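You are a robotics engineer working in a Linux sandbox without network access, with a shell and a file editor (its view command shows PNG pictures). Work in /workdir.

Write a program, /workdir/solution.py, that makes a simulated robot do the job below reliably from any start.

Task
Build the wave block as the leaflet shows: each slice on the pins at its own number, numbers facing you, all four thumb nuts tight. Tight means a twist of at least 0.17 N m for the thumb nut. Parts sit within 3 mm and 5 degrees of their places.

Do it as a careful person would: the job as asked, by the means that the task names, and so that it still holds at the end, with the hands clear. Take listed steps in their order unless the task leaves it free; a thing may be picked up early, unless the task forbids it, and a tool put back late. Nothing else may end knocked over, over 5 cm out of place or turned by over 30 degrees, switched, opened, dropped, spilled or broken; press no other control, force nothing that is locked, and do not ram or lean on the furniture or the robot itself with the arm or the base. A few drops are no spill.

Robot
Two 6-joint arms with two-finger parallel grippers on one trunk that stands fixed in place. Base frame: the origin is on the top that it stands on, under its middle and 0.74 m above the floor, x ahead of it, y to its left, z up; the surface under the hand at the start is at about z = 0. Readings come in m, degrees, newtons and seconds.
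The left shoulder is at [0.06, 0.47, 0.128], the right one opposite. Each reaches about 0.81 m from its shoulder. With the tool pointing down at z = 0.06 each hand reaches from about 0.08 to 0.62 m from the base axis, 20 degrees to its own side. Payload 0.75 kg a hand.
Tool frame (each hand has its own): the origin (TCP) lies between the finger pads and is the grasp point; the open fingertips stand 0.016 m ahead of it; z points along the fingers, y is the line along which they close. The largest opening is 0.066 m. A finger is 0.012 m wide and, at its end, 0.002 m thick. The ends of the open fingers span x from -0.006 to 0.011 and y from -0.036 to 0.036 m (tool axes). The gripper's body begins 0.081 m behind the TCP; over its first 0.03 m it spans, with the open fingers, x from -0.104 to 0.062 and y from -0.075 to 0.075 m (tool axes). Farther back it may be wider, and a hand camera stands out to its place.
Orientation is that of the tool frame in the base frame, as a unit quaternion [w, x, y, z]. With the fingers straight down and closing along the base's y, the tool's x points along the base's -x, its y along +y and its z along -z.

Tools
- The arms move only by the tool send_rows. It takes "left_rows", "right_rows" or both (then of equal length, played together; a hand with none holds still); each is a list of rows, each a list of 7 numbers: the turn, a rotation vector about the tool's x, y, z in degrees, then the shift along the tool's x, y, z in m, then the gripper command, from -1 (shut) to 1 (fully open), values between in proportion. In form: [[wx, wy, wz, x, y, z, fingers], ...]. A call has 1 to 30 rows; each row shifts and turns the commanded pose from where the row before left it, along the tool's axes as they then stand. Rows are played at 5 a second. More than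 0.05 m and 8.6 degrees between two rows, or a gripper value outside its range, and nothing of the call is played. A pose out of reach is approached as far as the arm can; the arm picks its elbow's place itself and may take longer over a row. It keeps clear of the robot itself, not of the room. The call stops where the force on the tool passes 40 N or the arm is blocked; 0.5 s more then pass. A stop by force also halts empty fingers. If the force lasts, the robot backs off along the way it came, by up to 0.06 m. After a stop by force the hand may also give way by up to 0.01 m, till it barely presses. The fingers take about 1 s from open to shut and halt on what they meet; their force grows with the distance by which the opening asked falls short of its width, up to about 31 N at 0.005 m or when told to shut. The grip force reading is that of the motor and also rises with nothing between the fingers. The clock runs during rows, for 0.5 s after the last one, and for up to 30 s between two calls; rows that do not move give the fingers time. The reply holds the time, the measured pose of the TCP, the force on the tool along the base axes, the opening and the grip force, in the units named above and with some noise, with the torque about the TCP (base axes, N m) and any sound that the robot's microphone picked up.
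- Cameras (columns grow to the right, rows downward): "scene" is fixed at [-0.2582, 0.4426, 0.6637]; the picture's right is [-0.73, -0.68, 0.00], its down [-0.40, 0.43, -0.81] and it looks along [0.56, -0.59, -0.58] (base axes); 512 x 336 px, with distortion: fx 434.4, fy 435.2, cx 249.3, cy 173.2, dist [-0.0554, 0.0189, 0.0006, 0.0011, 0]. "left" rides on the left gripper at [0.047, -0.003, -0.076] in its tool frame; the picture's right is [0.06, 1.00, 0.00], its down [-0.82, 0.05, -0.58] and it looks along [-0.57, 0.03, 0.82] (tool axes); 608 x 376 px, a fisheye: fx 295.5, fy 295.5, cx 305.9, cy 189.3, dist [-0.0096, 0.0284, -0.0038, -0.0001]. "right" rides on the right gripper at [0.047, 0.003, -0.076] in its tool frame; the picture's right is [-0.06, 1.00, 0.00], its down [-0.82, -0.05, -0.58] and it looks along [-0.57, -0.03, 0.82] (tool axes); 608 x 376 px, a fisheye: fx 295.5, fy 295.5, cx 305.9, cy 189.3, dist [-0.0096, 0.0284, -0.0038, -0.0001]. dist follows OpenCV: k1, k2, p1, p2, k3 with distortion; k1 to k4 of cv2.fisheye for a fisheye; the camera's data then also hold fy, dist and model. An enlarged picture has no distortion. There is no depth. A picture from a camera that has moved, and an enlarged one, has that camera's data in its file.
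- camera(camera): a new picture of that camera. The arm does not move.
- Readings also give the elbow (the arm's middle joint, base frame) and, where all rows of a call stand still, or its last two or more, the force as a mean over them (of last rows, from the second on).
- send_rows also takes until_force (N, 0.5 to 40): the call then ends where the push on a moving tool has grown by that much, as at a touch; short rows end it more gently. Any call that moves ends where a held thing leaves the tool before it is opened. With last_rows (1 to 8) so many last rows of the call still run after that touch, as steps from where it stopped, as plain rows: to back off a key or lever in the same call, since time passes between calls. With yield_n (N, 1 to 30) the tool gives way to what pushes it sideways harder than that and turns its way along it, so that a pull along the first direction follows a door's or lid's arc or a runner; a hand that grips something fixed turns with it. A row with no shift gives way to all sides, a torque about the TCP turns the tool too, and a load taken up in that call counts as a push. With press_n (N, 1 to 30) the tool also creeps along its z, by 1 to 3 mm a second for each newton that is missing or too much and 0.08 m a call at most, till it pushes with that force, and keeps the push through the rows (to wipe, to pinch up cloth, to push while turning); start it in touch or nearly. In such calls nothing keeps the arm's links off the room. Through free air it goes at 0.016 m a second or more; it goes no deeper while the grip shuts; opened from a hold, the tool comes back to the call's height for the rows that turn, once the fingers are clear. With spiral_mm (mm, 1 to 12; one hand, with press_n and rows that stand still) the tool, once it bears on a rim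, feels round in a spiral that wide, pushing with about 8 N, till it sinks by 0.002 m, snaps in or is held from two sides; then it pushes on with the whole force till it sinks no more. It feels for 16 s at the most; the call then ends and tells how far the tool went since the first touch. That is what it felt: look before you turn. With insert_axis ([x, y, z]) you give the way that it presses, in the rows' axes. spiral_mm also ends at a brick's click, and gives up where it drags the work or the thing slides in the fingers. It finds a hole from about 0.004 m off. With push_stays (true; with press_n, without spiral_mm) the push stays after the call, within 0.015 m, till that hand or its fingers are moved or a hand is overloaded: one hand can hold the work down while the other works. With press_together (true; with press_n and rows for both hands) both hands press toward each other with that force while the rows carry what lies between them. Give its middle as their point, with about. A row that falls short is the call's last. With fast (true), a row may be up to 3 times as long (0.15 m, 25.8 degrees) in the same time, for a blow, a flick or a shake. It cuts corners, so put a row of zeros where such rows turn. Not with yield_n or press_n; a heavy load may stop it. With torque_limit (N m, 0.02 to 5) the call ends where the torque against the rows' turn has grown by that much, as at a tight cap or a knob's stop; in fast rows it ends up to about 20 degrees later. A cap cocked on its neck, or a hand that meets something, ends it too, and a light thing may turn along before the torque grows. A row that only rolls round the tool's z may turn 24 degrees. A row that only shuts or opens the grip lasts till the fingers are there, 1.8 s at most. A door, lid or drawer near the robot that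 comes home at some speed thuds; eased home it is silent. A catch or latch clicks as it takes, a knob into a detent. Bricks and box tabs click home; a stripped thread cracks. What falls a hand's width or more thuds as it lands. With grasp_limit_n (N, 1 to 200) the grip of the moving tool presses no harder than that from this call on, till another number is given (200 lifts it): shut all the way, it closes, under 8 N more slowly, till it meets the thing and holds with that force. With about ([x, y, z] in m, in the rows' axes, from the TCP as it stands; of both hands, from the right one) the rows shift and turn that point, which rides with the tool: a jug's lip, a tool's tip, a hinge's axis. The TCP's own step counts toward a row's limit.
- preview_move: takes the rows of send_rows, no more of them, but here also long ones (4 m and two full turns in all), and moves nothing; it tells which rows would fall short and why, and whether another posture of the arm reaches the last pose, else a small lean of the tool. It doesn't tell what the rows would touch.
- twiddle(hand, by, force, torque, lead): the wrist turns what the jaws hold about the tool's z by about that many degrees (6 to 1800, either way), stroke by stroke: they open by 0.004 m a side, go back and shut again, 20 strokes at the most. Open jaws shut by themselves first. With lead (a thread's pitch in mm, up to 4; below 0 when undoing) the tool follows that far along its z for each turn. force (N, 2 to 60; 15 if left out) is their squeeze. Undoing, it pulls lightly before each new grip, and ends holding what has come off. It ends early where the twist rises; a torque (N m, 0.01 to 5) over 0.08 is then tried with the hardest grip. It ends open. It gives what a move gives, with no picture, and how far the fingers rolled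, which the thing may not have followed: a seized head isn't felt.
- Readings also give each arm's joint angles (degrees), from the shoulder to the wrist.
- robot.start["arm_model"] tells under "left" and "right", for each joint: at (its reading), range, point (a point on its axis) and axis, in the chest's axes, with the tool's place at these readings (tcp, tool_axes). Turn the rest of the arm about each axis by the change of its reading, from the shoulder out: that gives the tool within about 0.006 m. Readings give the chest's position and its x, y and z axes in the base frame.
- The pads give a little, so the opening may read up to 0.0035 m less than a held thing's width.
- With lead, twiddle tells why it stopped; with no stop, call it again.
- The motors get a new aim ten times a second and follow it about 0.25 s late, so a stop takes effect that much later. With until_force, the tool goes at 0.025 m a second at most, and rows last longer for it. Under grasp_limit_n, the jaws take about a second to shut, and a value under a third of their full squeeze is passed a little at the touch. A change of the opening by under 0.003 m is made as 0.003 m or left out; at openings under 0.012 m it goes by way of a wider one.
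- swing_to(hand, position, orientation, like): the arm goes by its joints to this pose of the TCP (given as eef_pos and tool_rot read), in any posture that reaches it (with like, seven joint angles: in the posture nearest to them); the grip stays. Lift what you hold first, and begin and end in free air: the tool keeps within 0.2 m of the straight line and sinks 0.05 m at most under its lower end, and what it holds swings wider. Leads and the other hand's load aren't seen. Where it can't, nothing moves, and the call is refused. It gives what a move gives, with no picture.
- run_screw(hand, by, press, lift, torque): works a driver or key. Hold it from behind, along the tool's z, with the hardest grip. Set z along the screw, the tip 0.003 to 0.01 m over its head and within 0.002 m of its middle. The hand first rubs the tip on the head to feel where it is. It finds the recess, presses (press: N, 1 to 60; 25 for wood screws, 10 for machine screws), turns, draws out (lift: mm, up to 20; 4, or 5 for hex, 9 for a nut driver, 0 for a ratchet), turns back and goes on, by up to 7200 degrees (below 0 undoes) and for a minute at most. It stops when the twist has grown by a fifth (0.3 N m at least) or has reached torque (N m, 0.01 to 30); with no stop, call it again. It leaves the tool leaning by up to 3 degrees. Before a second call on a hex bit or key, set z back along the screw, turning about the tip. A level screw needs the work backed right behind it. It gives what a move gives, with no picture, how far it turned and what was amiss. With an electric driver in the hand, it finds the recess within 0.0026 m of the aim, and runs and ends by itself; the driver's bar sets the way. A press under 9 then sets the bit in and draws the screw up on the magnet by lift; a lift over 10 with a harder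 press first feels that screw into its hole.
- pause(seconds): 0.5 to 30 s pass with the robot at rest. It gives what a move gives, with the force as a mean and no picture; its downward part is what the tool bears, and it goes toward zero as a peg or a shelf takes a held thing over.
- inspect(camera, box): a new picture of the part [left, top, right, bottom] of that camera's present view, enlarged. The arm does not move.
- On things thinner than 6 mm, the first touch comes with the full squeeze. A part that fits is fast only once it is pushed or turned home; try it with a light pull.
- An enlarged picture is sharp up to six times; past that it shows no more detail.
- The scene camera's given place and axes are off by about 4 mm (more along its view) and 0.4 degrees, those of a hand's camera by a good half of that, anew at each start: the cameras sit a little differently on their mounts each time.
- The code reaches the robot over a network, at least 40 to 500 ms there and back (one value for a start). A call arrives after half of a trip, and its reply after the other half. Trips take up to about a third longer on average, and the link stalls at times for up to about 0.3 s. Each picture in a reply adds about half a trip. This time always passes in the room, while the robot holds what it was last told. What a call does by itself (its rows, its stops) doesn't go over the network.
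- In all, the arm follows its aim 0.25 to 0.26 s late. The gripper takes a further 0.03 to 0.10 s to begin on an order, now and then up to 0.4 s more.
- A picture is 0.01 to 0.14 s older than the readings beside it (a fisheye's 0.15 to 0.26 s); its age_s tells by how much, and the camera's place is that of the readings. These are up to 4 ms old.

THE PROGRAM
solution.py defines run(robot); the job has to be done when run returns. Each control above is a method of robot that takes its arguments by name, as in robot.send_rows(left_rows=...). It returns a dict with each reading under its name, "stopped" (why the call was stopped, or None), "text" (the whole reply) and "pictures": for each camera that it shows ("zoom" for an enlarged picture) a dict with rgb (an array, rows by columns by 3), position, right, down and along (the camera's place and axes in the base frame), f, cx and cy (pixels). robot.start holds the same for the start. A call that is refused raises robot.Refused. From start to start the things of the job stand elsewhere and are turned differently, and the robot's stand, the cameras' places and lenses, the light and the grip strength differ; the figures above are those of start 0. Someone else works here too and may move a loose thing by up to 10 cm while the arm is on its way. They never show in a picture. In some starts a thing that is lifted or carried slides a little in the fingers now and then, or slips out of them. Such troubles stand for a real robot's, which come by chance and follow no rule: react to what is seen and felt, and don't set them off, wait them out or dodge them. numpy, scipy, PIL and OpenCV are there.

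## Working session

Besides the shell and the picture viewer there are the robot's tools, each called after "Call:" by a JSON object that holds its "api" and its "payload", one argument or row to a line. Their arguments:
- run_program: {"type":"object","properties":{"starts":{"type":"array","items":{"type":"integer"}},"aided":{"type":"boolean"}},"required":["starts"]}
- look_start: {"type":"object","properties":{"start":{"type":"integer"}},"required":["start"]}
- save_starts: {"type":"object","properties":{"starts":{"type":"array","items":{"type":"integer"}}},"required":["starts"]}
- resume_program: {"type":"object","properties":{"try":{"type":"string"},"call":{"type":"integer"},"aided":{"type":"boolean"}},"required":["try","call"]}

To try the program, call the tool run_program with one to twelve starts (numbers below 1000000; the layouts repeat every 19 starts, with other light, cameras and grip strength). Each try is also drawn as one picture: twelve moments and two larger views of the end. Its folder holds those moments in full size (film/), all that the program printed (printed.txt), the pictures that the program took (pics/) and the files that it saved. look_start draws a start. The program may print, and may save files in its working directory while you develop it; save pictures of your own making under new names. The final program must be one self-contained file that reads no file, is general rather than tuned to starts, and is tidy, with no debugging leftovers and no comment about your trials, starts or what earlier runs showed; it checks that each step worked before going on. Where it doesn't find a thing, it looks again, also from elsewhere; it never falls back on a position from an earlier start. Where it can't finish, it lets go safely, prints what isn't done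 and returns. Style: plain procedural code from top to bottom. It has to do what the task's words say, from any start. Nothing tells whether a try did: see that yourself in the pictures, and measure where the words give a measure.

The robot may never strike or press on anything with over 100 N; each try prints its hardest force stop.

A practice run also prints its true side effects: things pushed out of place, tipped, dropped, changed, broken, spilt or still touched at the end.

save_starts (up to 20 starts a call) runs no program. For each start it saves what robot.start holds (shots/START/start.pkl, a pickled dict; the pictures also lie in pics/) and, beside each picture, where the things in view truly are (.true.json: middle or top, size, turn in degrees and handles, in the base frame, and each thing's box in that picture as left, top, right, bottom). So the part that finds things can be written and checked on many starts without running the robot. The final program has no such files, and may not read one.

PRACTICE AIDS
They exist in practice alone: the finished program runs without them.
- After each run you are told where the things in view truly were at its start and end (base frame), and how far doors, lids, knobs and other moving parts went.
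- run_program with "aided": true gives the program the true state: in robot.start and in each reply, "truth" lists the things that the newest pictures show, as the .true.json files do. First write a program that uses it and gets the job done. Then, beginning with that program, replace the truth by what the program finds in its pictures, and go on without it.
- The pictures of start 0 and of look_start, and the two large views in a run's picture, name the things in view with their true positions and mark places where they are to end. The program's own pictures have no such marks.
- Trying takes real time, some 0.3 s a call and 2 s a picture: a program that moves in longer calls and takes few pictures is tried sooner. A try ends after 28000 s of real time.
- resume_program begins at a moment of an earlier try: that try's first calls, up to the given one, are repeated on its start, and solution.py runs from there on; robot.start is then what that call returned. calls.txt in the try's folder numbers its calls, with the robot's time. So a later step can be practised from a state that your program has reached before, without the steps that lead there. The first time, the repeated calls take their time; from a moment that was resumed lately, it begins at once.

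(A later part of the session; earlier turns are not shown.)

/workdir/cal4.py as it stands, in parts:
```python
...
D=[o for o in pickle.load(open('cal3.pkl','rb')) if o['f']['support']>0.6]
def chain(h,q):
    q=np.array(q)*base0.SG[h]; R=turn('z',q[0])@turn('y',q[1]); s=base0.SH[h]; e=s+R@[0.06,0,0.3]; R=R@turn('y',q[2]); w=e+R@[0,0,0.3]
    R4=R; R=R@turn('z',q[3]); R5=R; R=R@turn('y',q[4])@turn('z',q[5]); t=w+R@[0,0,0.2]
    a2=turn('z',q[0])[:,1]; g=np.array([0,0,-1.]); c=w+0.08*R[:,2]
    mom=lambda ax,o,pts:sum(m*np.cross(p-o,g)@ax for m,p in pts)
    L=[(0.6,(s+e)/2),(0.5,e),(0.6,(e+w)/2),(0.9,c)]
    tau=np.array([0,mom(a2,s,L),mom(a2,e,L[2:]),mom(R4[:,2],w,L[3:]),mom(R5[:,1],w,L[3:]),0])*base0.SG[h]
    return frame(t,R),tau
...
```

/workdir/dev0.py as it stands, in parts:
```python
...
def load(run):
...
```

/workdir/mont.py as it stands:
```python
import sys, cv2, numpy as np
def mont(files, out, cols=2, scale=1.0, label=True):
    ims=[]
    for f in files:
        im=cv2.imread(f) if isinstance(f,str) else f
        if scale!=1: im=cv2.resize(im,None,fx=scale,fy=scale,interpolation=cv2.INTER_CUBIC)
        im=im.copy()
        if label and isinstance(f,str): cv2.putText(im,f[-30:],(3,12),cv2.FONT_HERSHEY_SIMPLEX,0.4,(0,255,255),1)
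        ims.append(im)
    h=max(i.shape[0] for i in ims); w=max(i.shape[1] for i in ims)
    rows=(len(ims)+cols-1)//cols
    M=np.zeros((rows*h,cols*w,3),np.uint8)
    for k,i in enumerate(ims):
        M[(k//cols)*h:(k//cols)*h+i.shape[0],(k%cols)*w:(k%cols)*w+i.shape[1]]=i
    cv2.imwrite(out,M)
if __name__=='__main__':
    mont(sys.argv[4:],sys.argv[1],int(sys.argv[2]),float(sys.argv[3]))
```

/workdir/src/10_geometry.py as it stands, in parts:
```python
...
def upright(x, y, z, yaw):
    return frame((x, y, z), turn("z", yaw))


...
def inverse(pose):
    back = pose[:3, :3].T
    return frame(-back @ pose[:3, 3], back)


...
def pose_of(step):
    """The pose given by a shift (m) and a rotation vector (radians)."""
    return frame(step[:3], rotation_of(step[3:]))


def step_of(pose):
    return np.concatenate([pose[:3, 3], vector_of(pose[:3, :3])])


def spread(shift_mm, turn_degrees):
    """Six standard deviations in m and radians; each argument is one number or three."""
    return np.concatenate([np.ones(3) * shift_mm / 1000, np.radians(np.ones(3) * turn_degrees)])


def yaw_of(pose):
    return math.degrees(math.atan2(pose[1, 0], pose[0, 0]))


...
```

View /workdir/v/a.png

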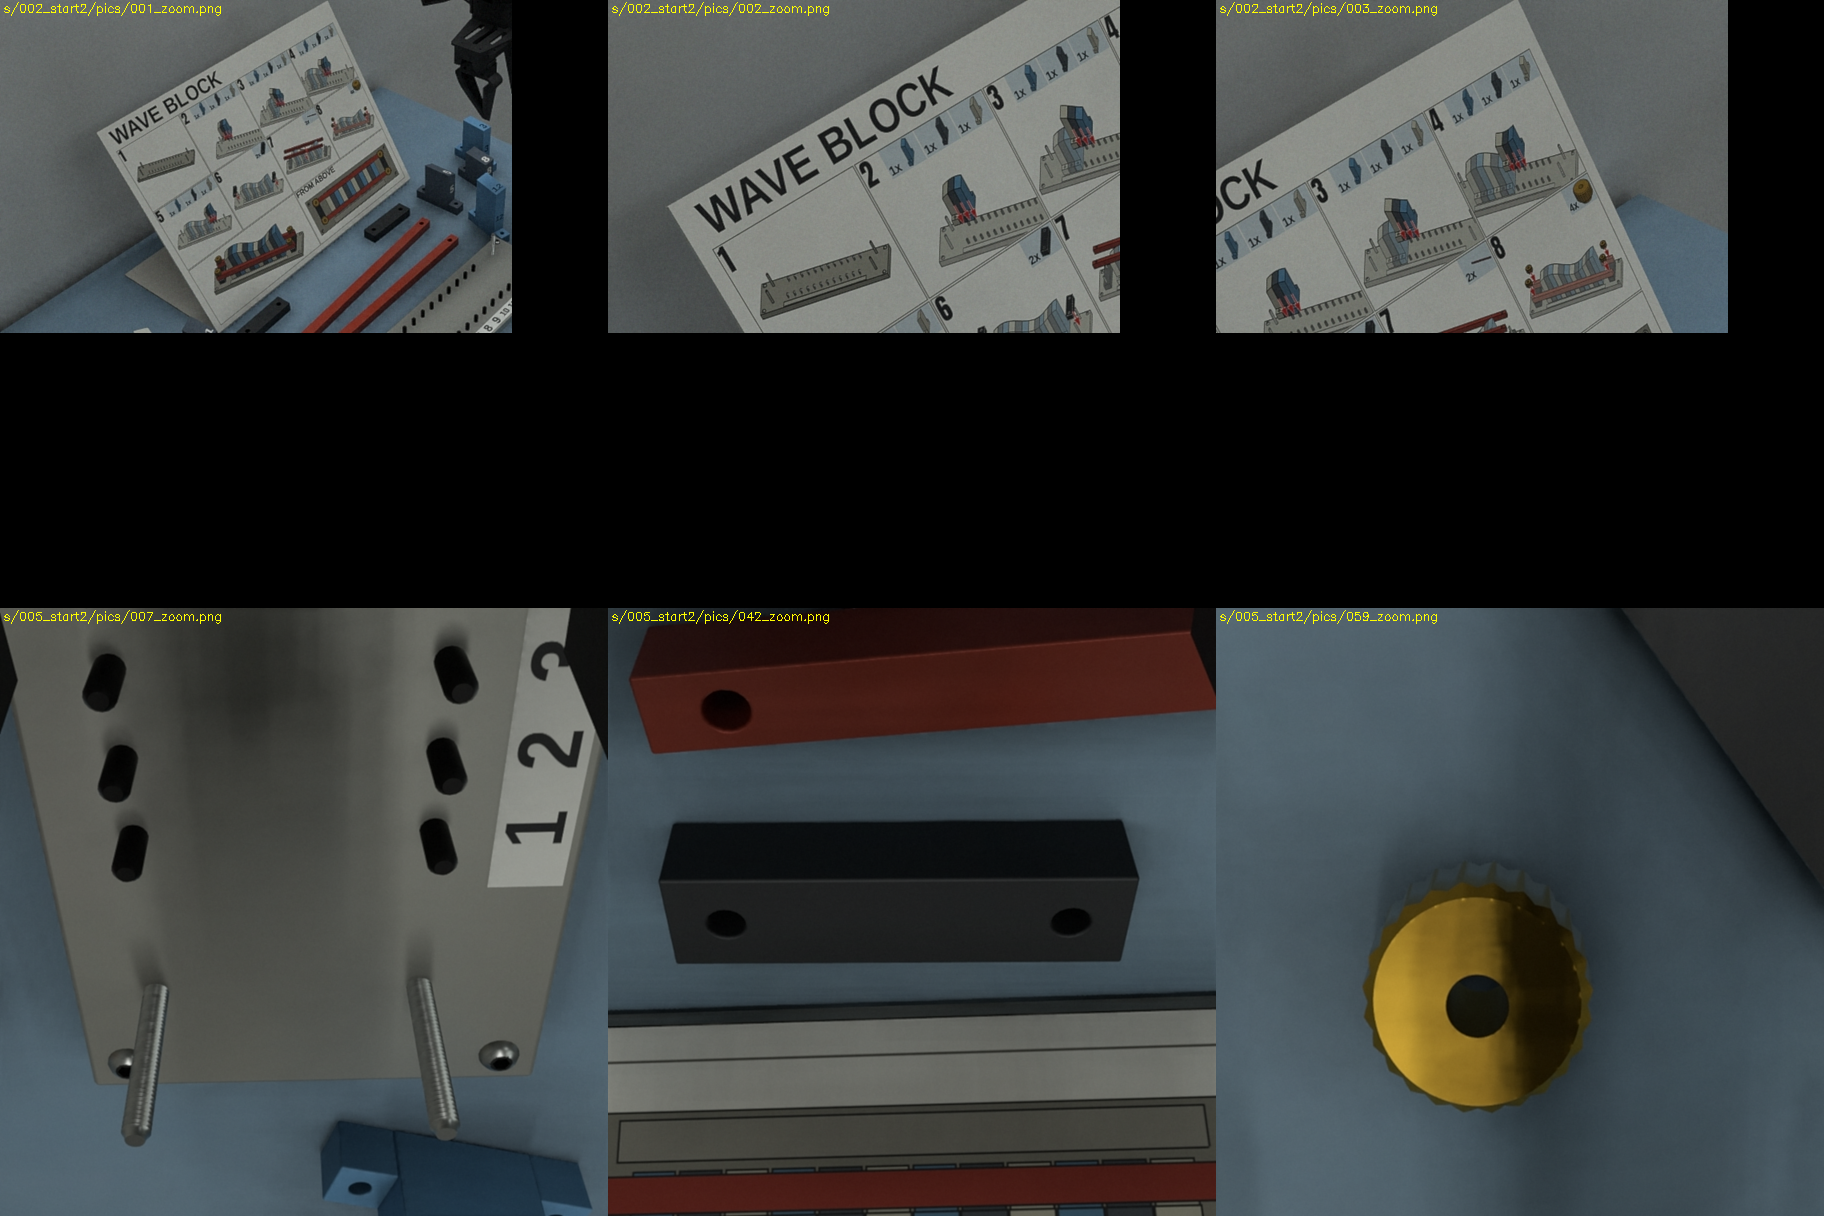

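View /workdir/v/b.png

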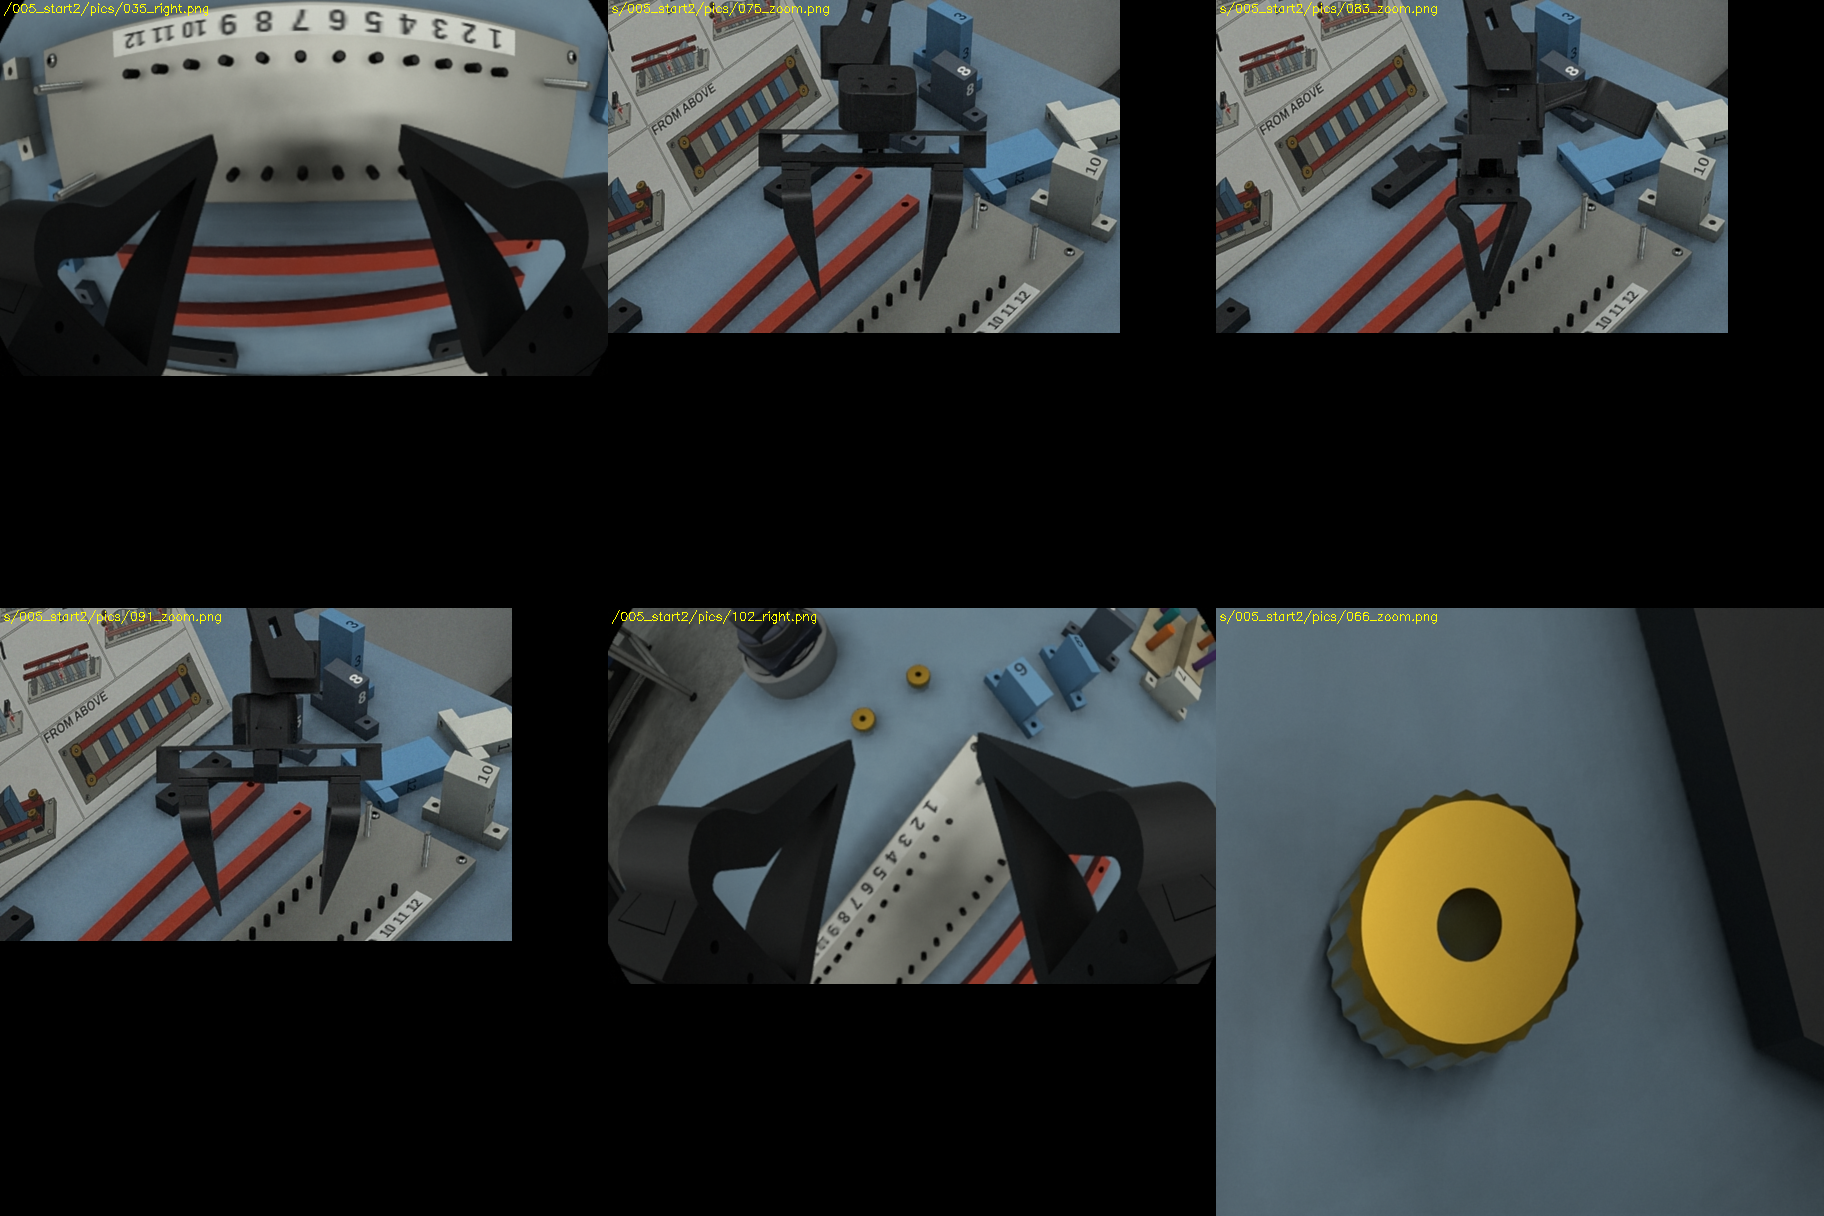

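```bash
cd /workdir; cat > cal5.py <<'E'
exec(open('cal4.py').read().split("for run in sorted")[0])
print(D[0]['st'])
for run in sorted(set(o['run'] for o in D)):
    L=pickle.load(open(run+'/log.pkl','rb'))['log']
    hist={h:[np.delete(e['state'][h+'_joint angles'],2) for e in L] for h in HANDS}
    for o in D:
        if o['run']!=run: continue
        i=[k for k,e in enumerate(L) if e['state']['t']==o['st']['t']][0]; H=np.array(hist[o['h']][:i+1]); s=np.zeros(6)
        for a,b in zip(H[:-1],H[1:]): s=np.clip(s+(b-a)/0.5,-1,1)
        o['s']=s
for run in sorted(set(o['run'] for o in D)):
  for mode in (0,1,2,3,4):
    O=[o for o in D if o['run']==run]
    mount={h:[o for o in O if o['h']==h][0]['fingers'] for h in HANDS}
    def resid(x,raw=False):
        P=upright(x[0],x[1],x[3]/1000,x[2]); out=[]
        for o in O:
            a=x[4:22] if o['h']=='right' else x[22:40]
            f={0:0,1:o['tau'],2:o['s'],3:np.sign(o['tau']),4:np.radians(o['q'])}[mode]
            T=chain(o['h'],o['q']+a[:6]+a[6:12]*f)[0]@pose_of(a[12:18]*spread(1,1))@inverse(mount[o['h']])
            if raw: out.append(step_of(inverse(T@mount[o['h']])@P@inverse(o['plate'])@mount[o['h']])/spread(1,1)); continue
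            e=step_of(inverse(T@o['plate'])@P); C=np.linalg.inv(o['f']['weight']*0.2)+np.diag(spread(0.4,0.1)**2)
            out.append(np.linalg.solve(np.linalg.cholesky(C),e))
        if raw: return np.array(out)
        sg=np.r_[[2]*6,[2]*6,[2]*3,[0.4]*3]
        return np.concatenate(out+[x[4:22]/sg,x[22:40]/sg,[x[3]/0.1]])
    x0=np.zeros(40); P=O[0]['cam']@O[0]['plate']; x0[:3]=P[0,3],P[1,3],yaw_of(P)
    r=least_squares(resid,x0,x_scale=np.r_[0.001,0.001,np.ones(38)],loss='soft_l1'); x=r.x
    print(run,mode,len(O),'cost',round(r.cost,1),'rms',resid(x,True).std(0),x[10:16],x[28:34])
E
python3 cal5.py
```

```text
dq [-0.   -0.11  0.08 -0.01 -0.01  0.04] [0.04 0.05 0.08 0.06 0.08 0.06]
{'stopped': None, 't': 2.2, 'left_eef_pos': [0.3968, 0.4689, 0.2822], 'left_tool_rot': [-0.004, 0.0, 1.0, 0.002], 'left_wrist_force': [1.4, -0.9, 2.5], 'left_torque': [-0.05, 0.15, -0.04], 'left_finger_gap': 0.066, 'left_grasp_force': 0.0, 'left_joint angles': [0.3, -3.2, 0.0, 83.4, -0.2, 100.3, 0.2], 'left_elbow': [0.103, 0.4701, 0.4308], 'right_eef_pos': [0.2401, -0.1333, 0.201], 'right_tool_rot': [0.001, 0.002, 1.0, 0.0], 'right_wrist_force': [-2.7, -5.5, -1.6], 'right_torque': [-0.06, 0.12, 0.01], 'right_finger_gap': 0.066, 'right_grasp_force': 0.2, 'right_joint angles': [61.9, 4.4, 0.0, 89.7, -0.1, 85.8, 62.1], 'right_elbow': [0.099, -0.397, 0.423], "right joints allow a turn about the tool's z of": [110.0, -230.0], 'chest position': [-0.0001, 0.0002, 0.1281], 'chest axes': [[1.0, 0.0, 0.0], [0.0, 1.0, 0.0], [0.0, 0.0, 1.0]]}
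runs/003_start10 0 23 cost 47.6 rms [1.2  1.62 1.25 0.55 0.41 0.13] [-0.  0.  0. -0. -0. -0.] [ 0.  0. -0. -0. -0. -0.]
runs/003_start10 1 23 cost 44.6 rms [1.13 1.75 1.22 0.56 0.4  0.12] [-0.   -0.11 -0.34  0.64  0.13  0.  ] [ 0.    0.97 -1.09 -0.03 -1.73  0.  ]
runs/003_start10 2 23 cost 41.7 rms [1.14 1.65 1.32 0.55 0.42 0.12] [-0.   -0.02 -0.01 -0.07 -0.03 -0.01] [ 0.05  0.04  0.11  0.12 -0.03  0.01]
runs/003_start10 3 23 cost 46.5 rms [1.19 1.62 1.25 0.55 0.41 0.13] [-0.   -0.17  0.21 -0.01 -0.01 -0.  ] [-0.   -0.03 -0.05 -0.   -0.05 -0.  ]
runs/003_start10 4 23 cost 41.2 rms [1.19 1.8  1.27 0.56 0.41 0.12] [ 0.23 -0.04 -0.11 -0.29 -0.25 -0.01] [ 0.56  0.37  0.08  1.03  0.28 -0.03]
runs/003_start2 0 23 cost 37.6 rms [0.85 1.9  2.2  0.59 0.31 0.1 ] [ 0.  0. -0.  0. -0.  0.] [-0. -0. -0. -0. -0. -0.]
runs/003_start2 1 23 cost 34.2 rms [0.74 1.67 2.18 0.56 0.27 0.1 ] [ 0.    0.13  0.11  0.61  0.48 -0.  ] [ 0.   -0.77  0.33 -0.06  0.63  0.  ]
runs/003_start2 2 23 cost 31.8 rms [0.72 1.9  2.19 0.58 0.28 0.09] [-0.03 -0.04 -0.02 -0.03 -0.02  0.  ] [ 0.01  0.08  0.06 -0.05  0.01 -0.04]
runs/003_start2 3 23 cost 36.4 rms [0.82 1.88 2.2  0.59 0.3  0.1 ] [ 0.    0.02  0.1  -0.02 -0.   -0.  ] [ 0.    0.23 -0.28  0.1  -0.01  0.  ]
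runs/003_start2 4 23 cost 31.5 rms [0.73 1.65 2.02 0.54 0.25 0.09] [-0.05 -0.07 -0.19 -0.28 -0.28 -0.01] [ 0.33 -0.39  0.08  0.18 -0.67 -0.03]
runs/003_start7 0 17 cost 37.3 rms [1.9  1.51 3.23 0.63 0.66 0.11] [-0. -0.  0. -0.  0. -0.] [-0.  0. -0.  0.  0. -0.]
runs/003_start7 1 17 cost 36.1 rms [2.02 1.55 3.14 0.64 0.68 0.11] [ 0.    0.39  0.06  0.14 -0.11 -0.  ] [ 0.    0.3  -0.27 -0.06 -0.33 -0.  ]
runs/003_start7 2 17 cost 34.0 rms [1.93 1.54 3.26 0.63 0.65 0.1 ] [-0.03 -0.06 -0.03  0.06 -0.03 -0.08] [-0.04  0.01  0.05  0.08 -0.02 -0.09]
runs/003_start7 3 17 cost 36.3 rms [1.94 1.53 3.19 0.62 0.66 0.11] [ 0.    0.15  0.29  0.02 -0.02 -0.  ] [ 0.    0.32 -0.5  -0.14 -0.03  0.  ]
runs/003_start7 4 17 cost 33.2 rms [1.93 1.62 2.88 0.59 0.66 0.1 ] [ 0.04  0.16 -0.18 -0.25 -0.42  0.01] [ 0.68  0.48  0.58  0.57  0.2  -0.07]
```

```bash
cd /workdir; python3 mont.py v/a.png 4 0.95 $(for i in $(seq 0 18); do echo shots/$i/pics/*scene.png; done); cat shots/0/pics/*right.json; python3 -c "
import pickle
s=pickle.load(open('shots/0/start.pkl','rb')); print({k:v for k,v in s['pictures']['right'].items() if k!='rgb'}); print(s['arm_model']['right'])"
```

```text
{"position": [0.2967, -0.3315, 0.3559], "right": [0.0597, 0.9982, -0.0051], "down": [0.8188, -0.046, 0.5722], "along": [0.571, -0.0383, -0.8201], "f": 295.5, "cx": 305.9, "cy": 189.3, "fy": 295.5, "dist": [-0.0096, 0.0284, -0.0038, -0.0001], "model": "fisheye", "age_s": 0.228}{'position': array([ 0.2967, -0.3315,  0.3559]), 'right': array([ 0.0597,  0.9982, -0.0051]), 'down': array([ 0.8188, -0.046 ,  0.5722]), 'along': array([ 0.571 , -0.0383, -0.8201]), 'f': 295.5, 'cx': 305.9, 'cy': 189.3, 'fy': 295.5, 'dist': array([-0.0096,  0.0284, -0.0038, -0.0001]), 'model': 'fisheye', 'age_s': 0.228}
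{'at': [25.67, -7.47, 0.0, 88.55, -0.11, 99.32, 25.53], 'range': [[-175.0, 175.0], [-104.0, 70.0], [0.0, 0.0], [2.0, 178.0], [-175.0, 175.0], [-105.0, 126.0], [-175.0, 175.0]], 'point': [[0.06, -0.47, -0.048], [0.06, -0.47, 0.0], [0.06, -0.47, 0.0], [0.078, -0.4613, 0.3052], [0.2561, -0.3757, 0.3363], [0.3452, -0.333, 0.3518], [0.3446, -0.3334, 0.247]], 'axis': [[0.0, 0.0, 1.0], [-0.4331, 0.9013, 0.0], [0.0, 0.0, 0.0], [-0.4331, 0.9013, 0.0], [0.8904, 0.4279, 0.1552], [-0.4329, 0.9015, -0.0019], [-0.0054, -0.0046, -1.0]], 'slides': [False, False, False, False, False, False, False], 'tcp': [0.3442, -0.3339, 0.152], 'tool_axes': [[-1.0, -0.0014, 0.0046], [-0.0014, 1.0, -0.0046], [-0.0046, -0.0046, -1.0]]}
```

View /workdir/v/a.png

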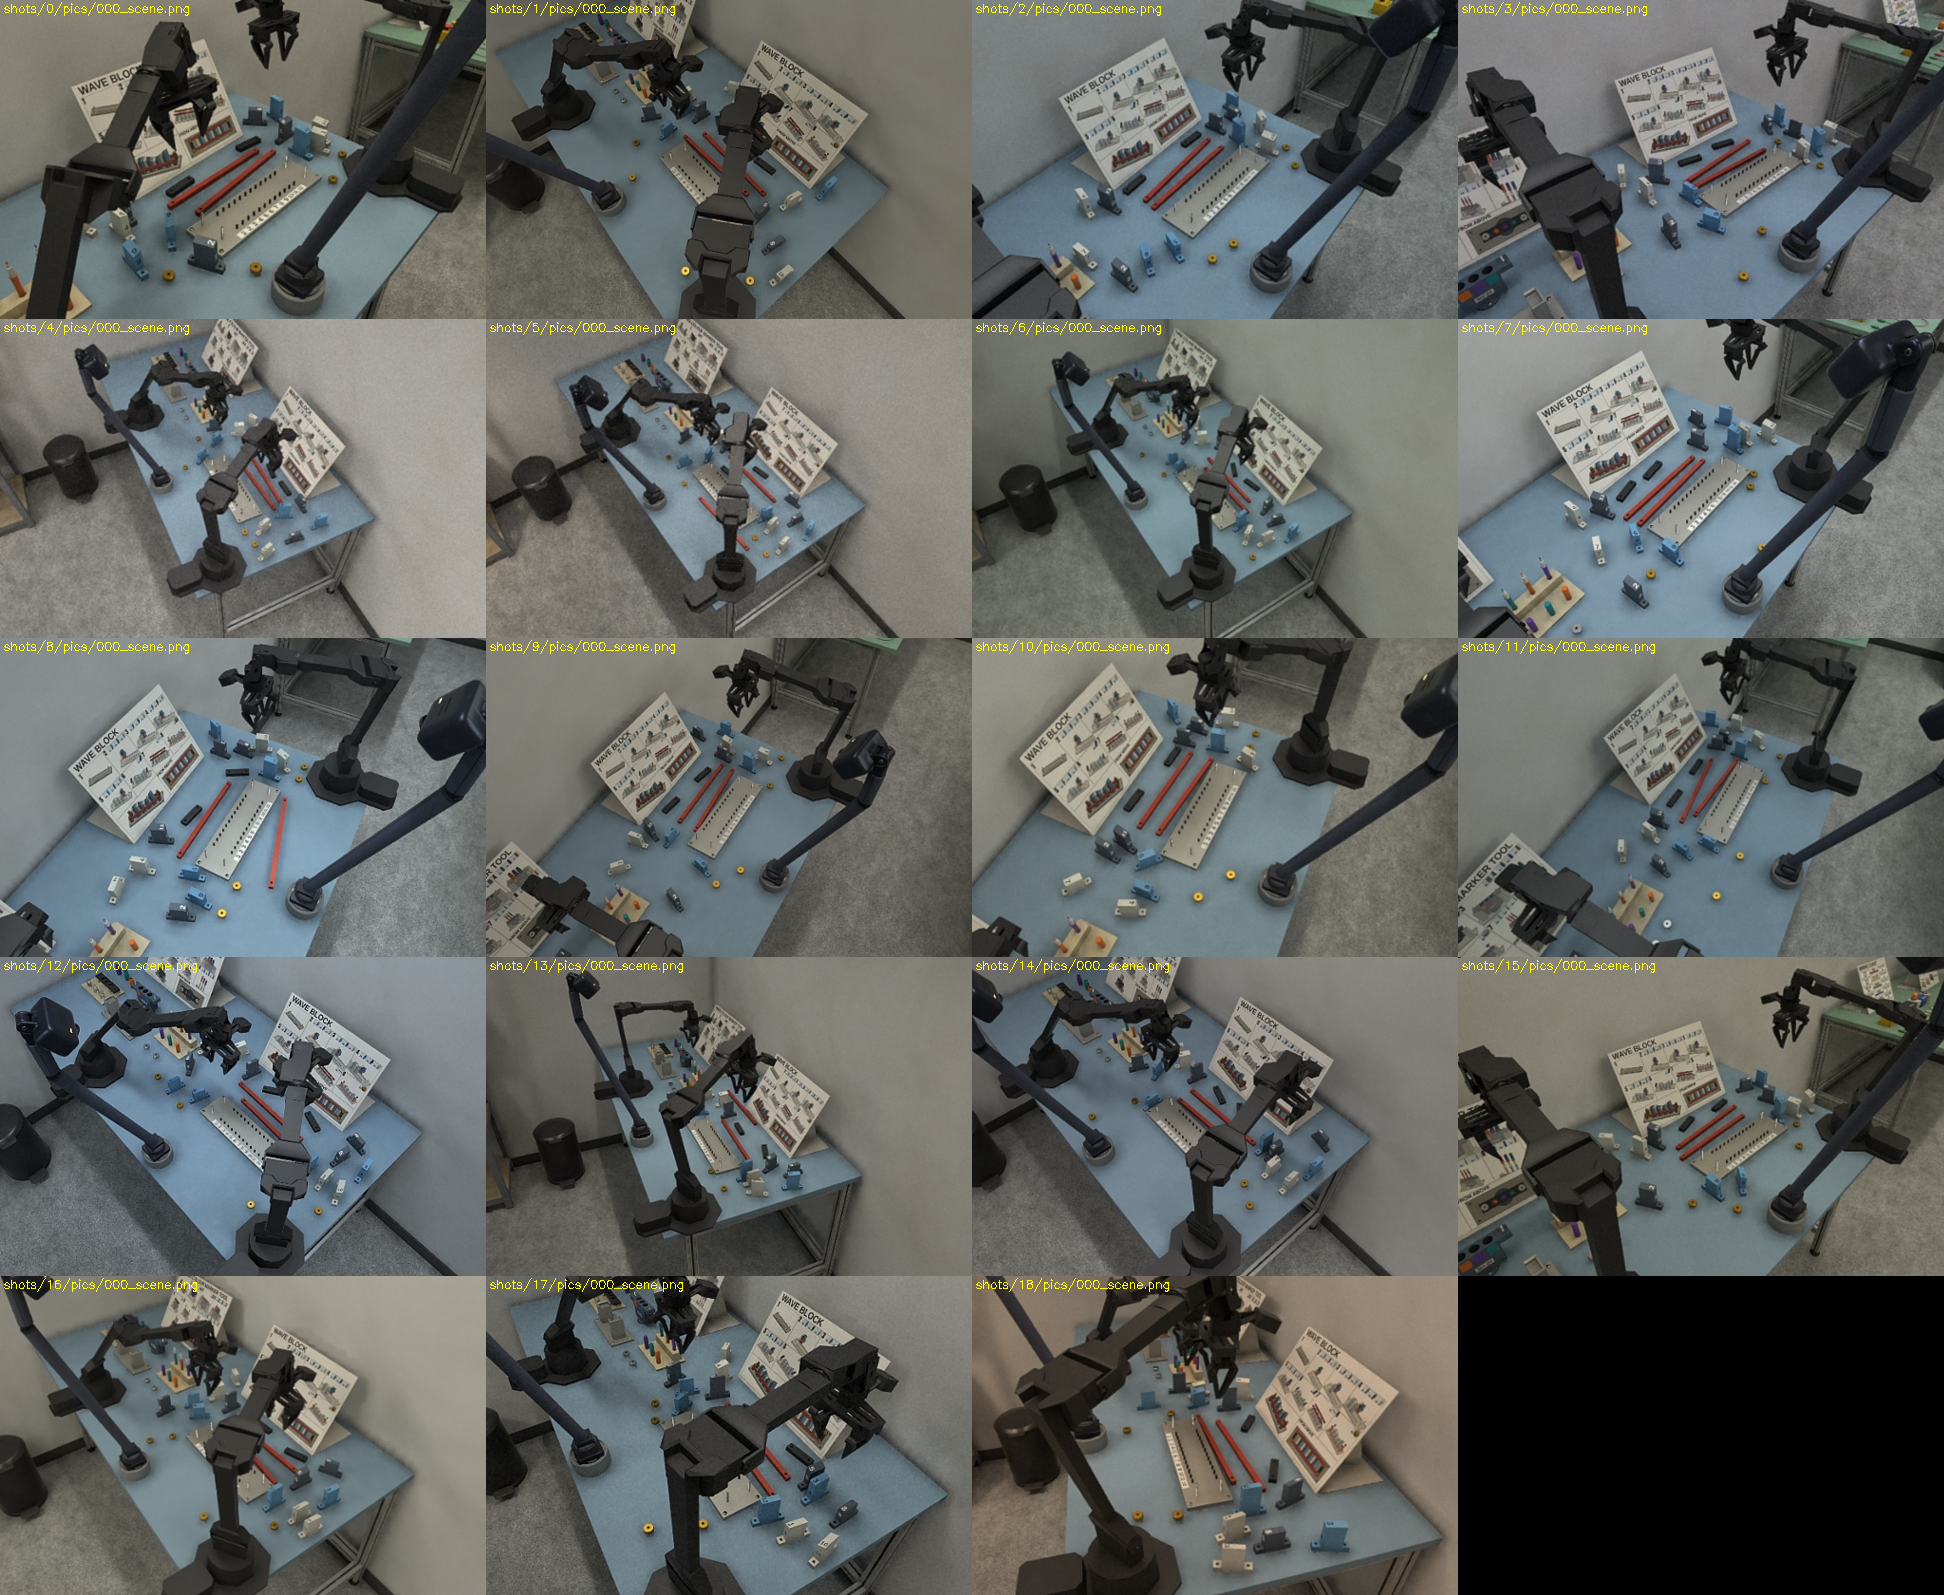

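```bash
cd /workdir; python3 mont.py v/a.png 3 0.8 runs/005_start2/pics/{098,104,109}_right.png shots/{3,8,13}/pics/*left.png
```

```text
(no output)
```

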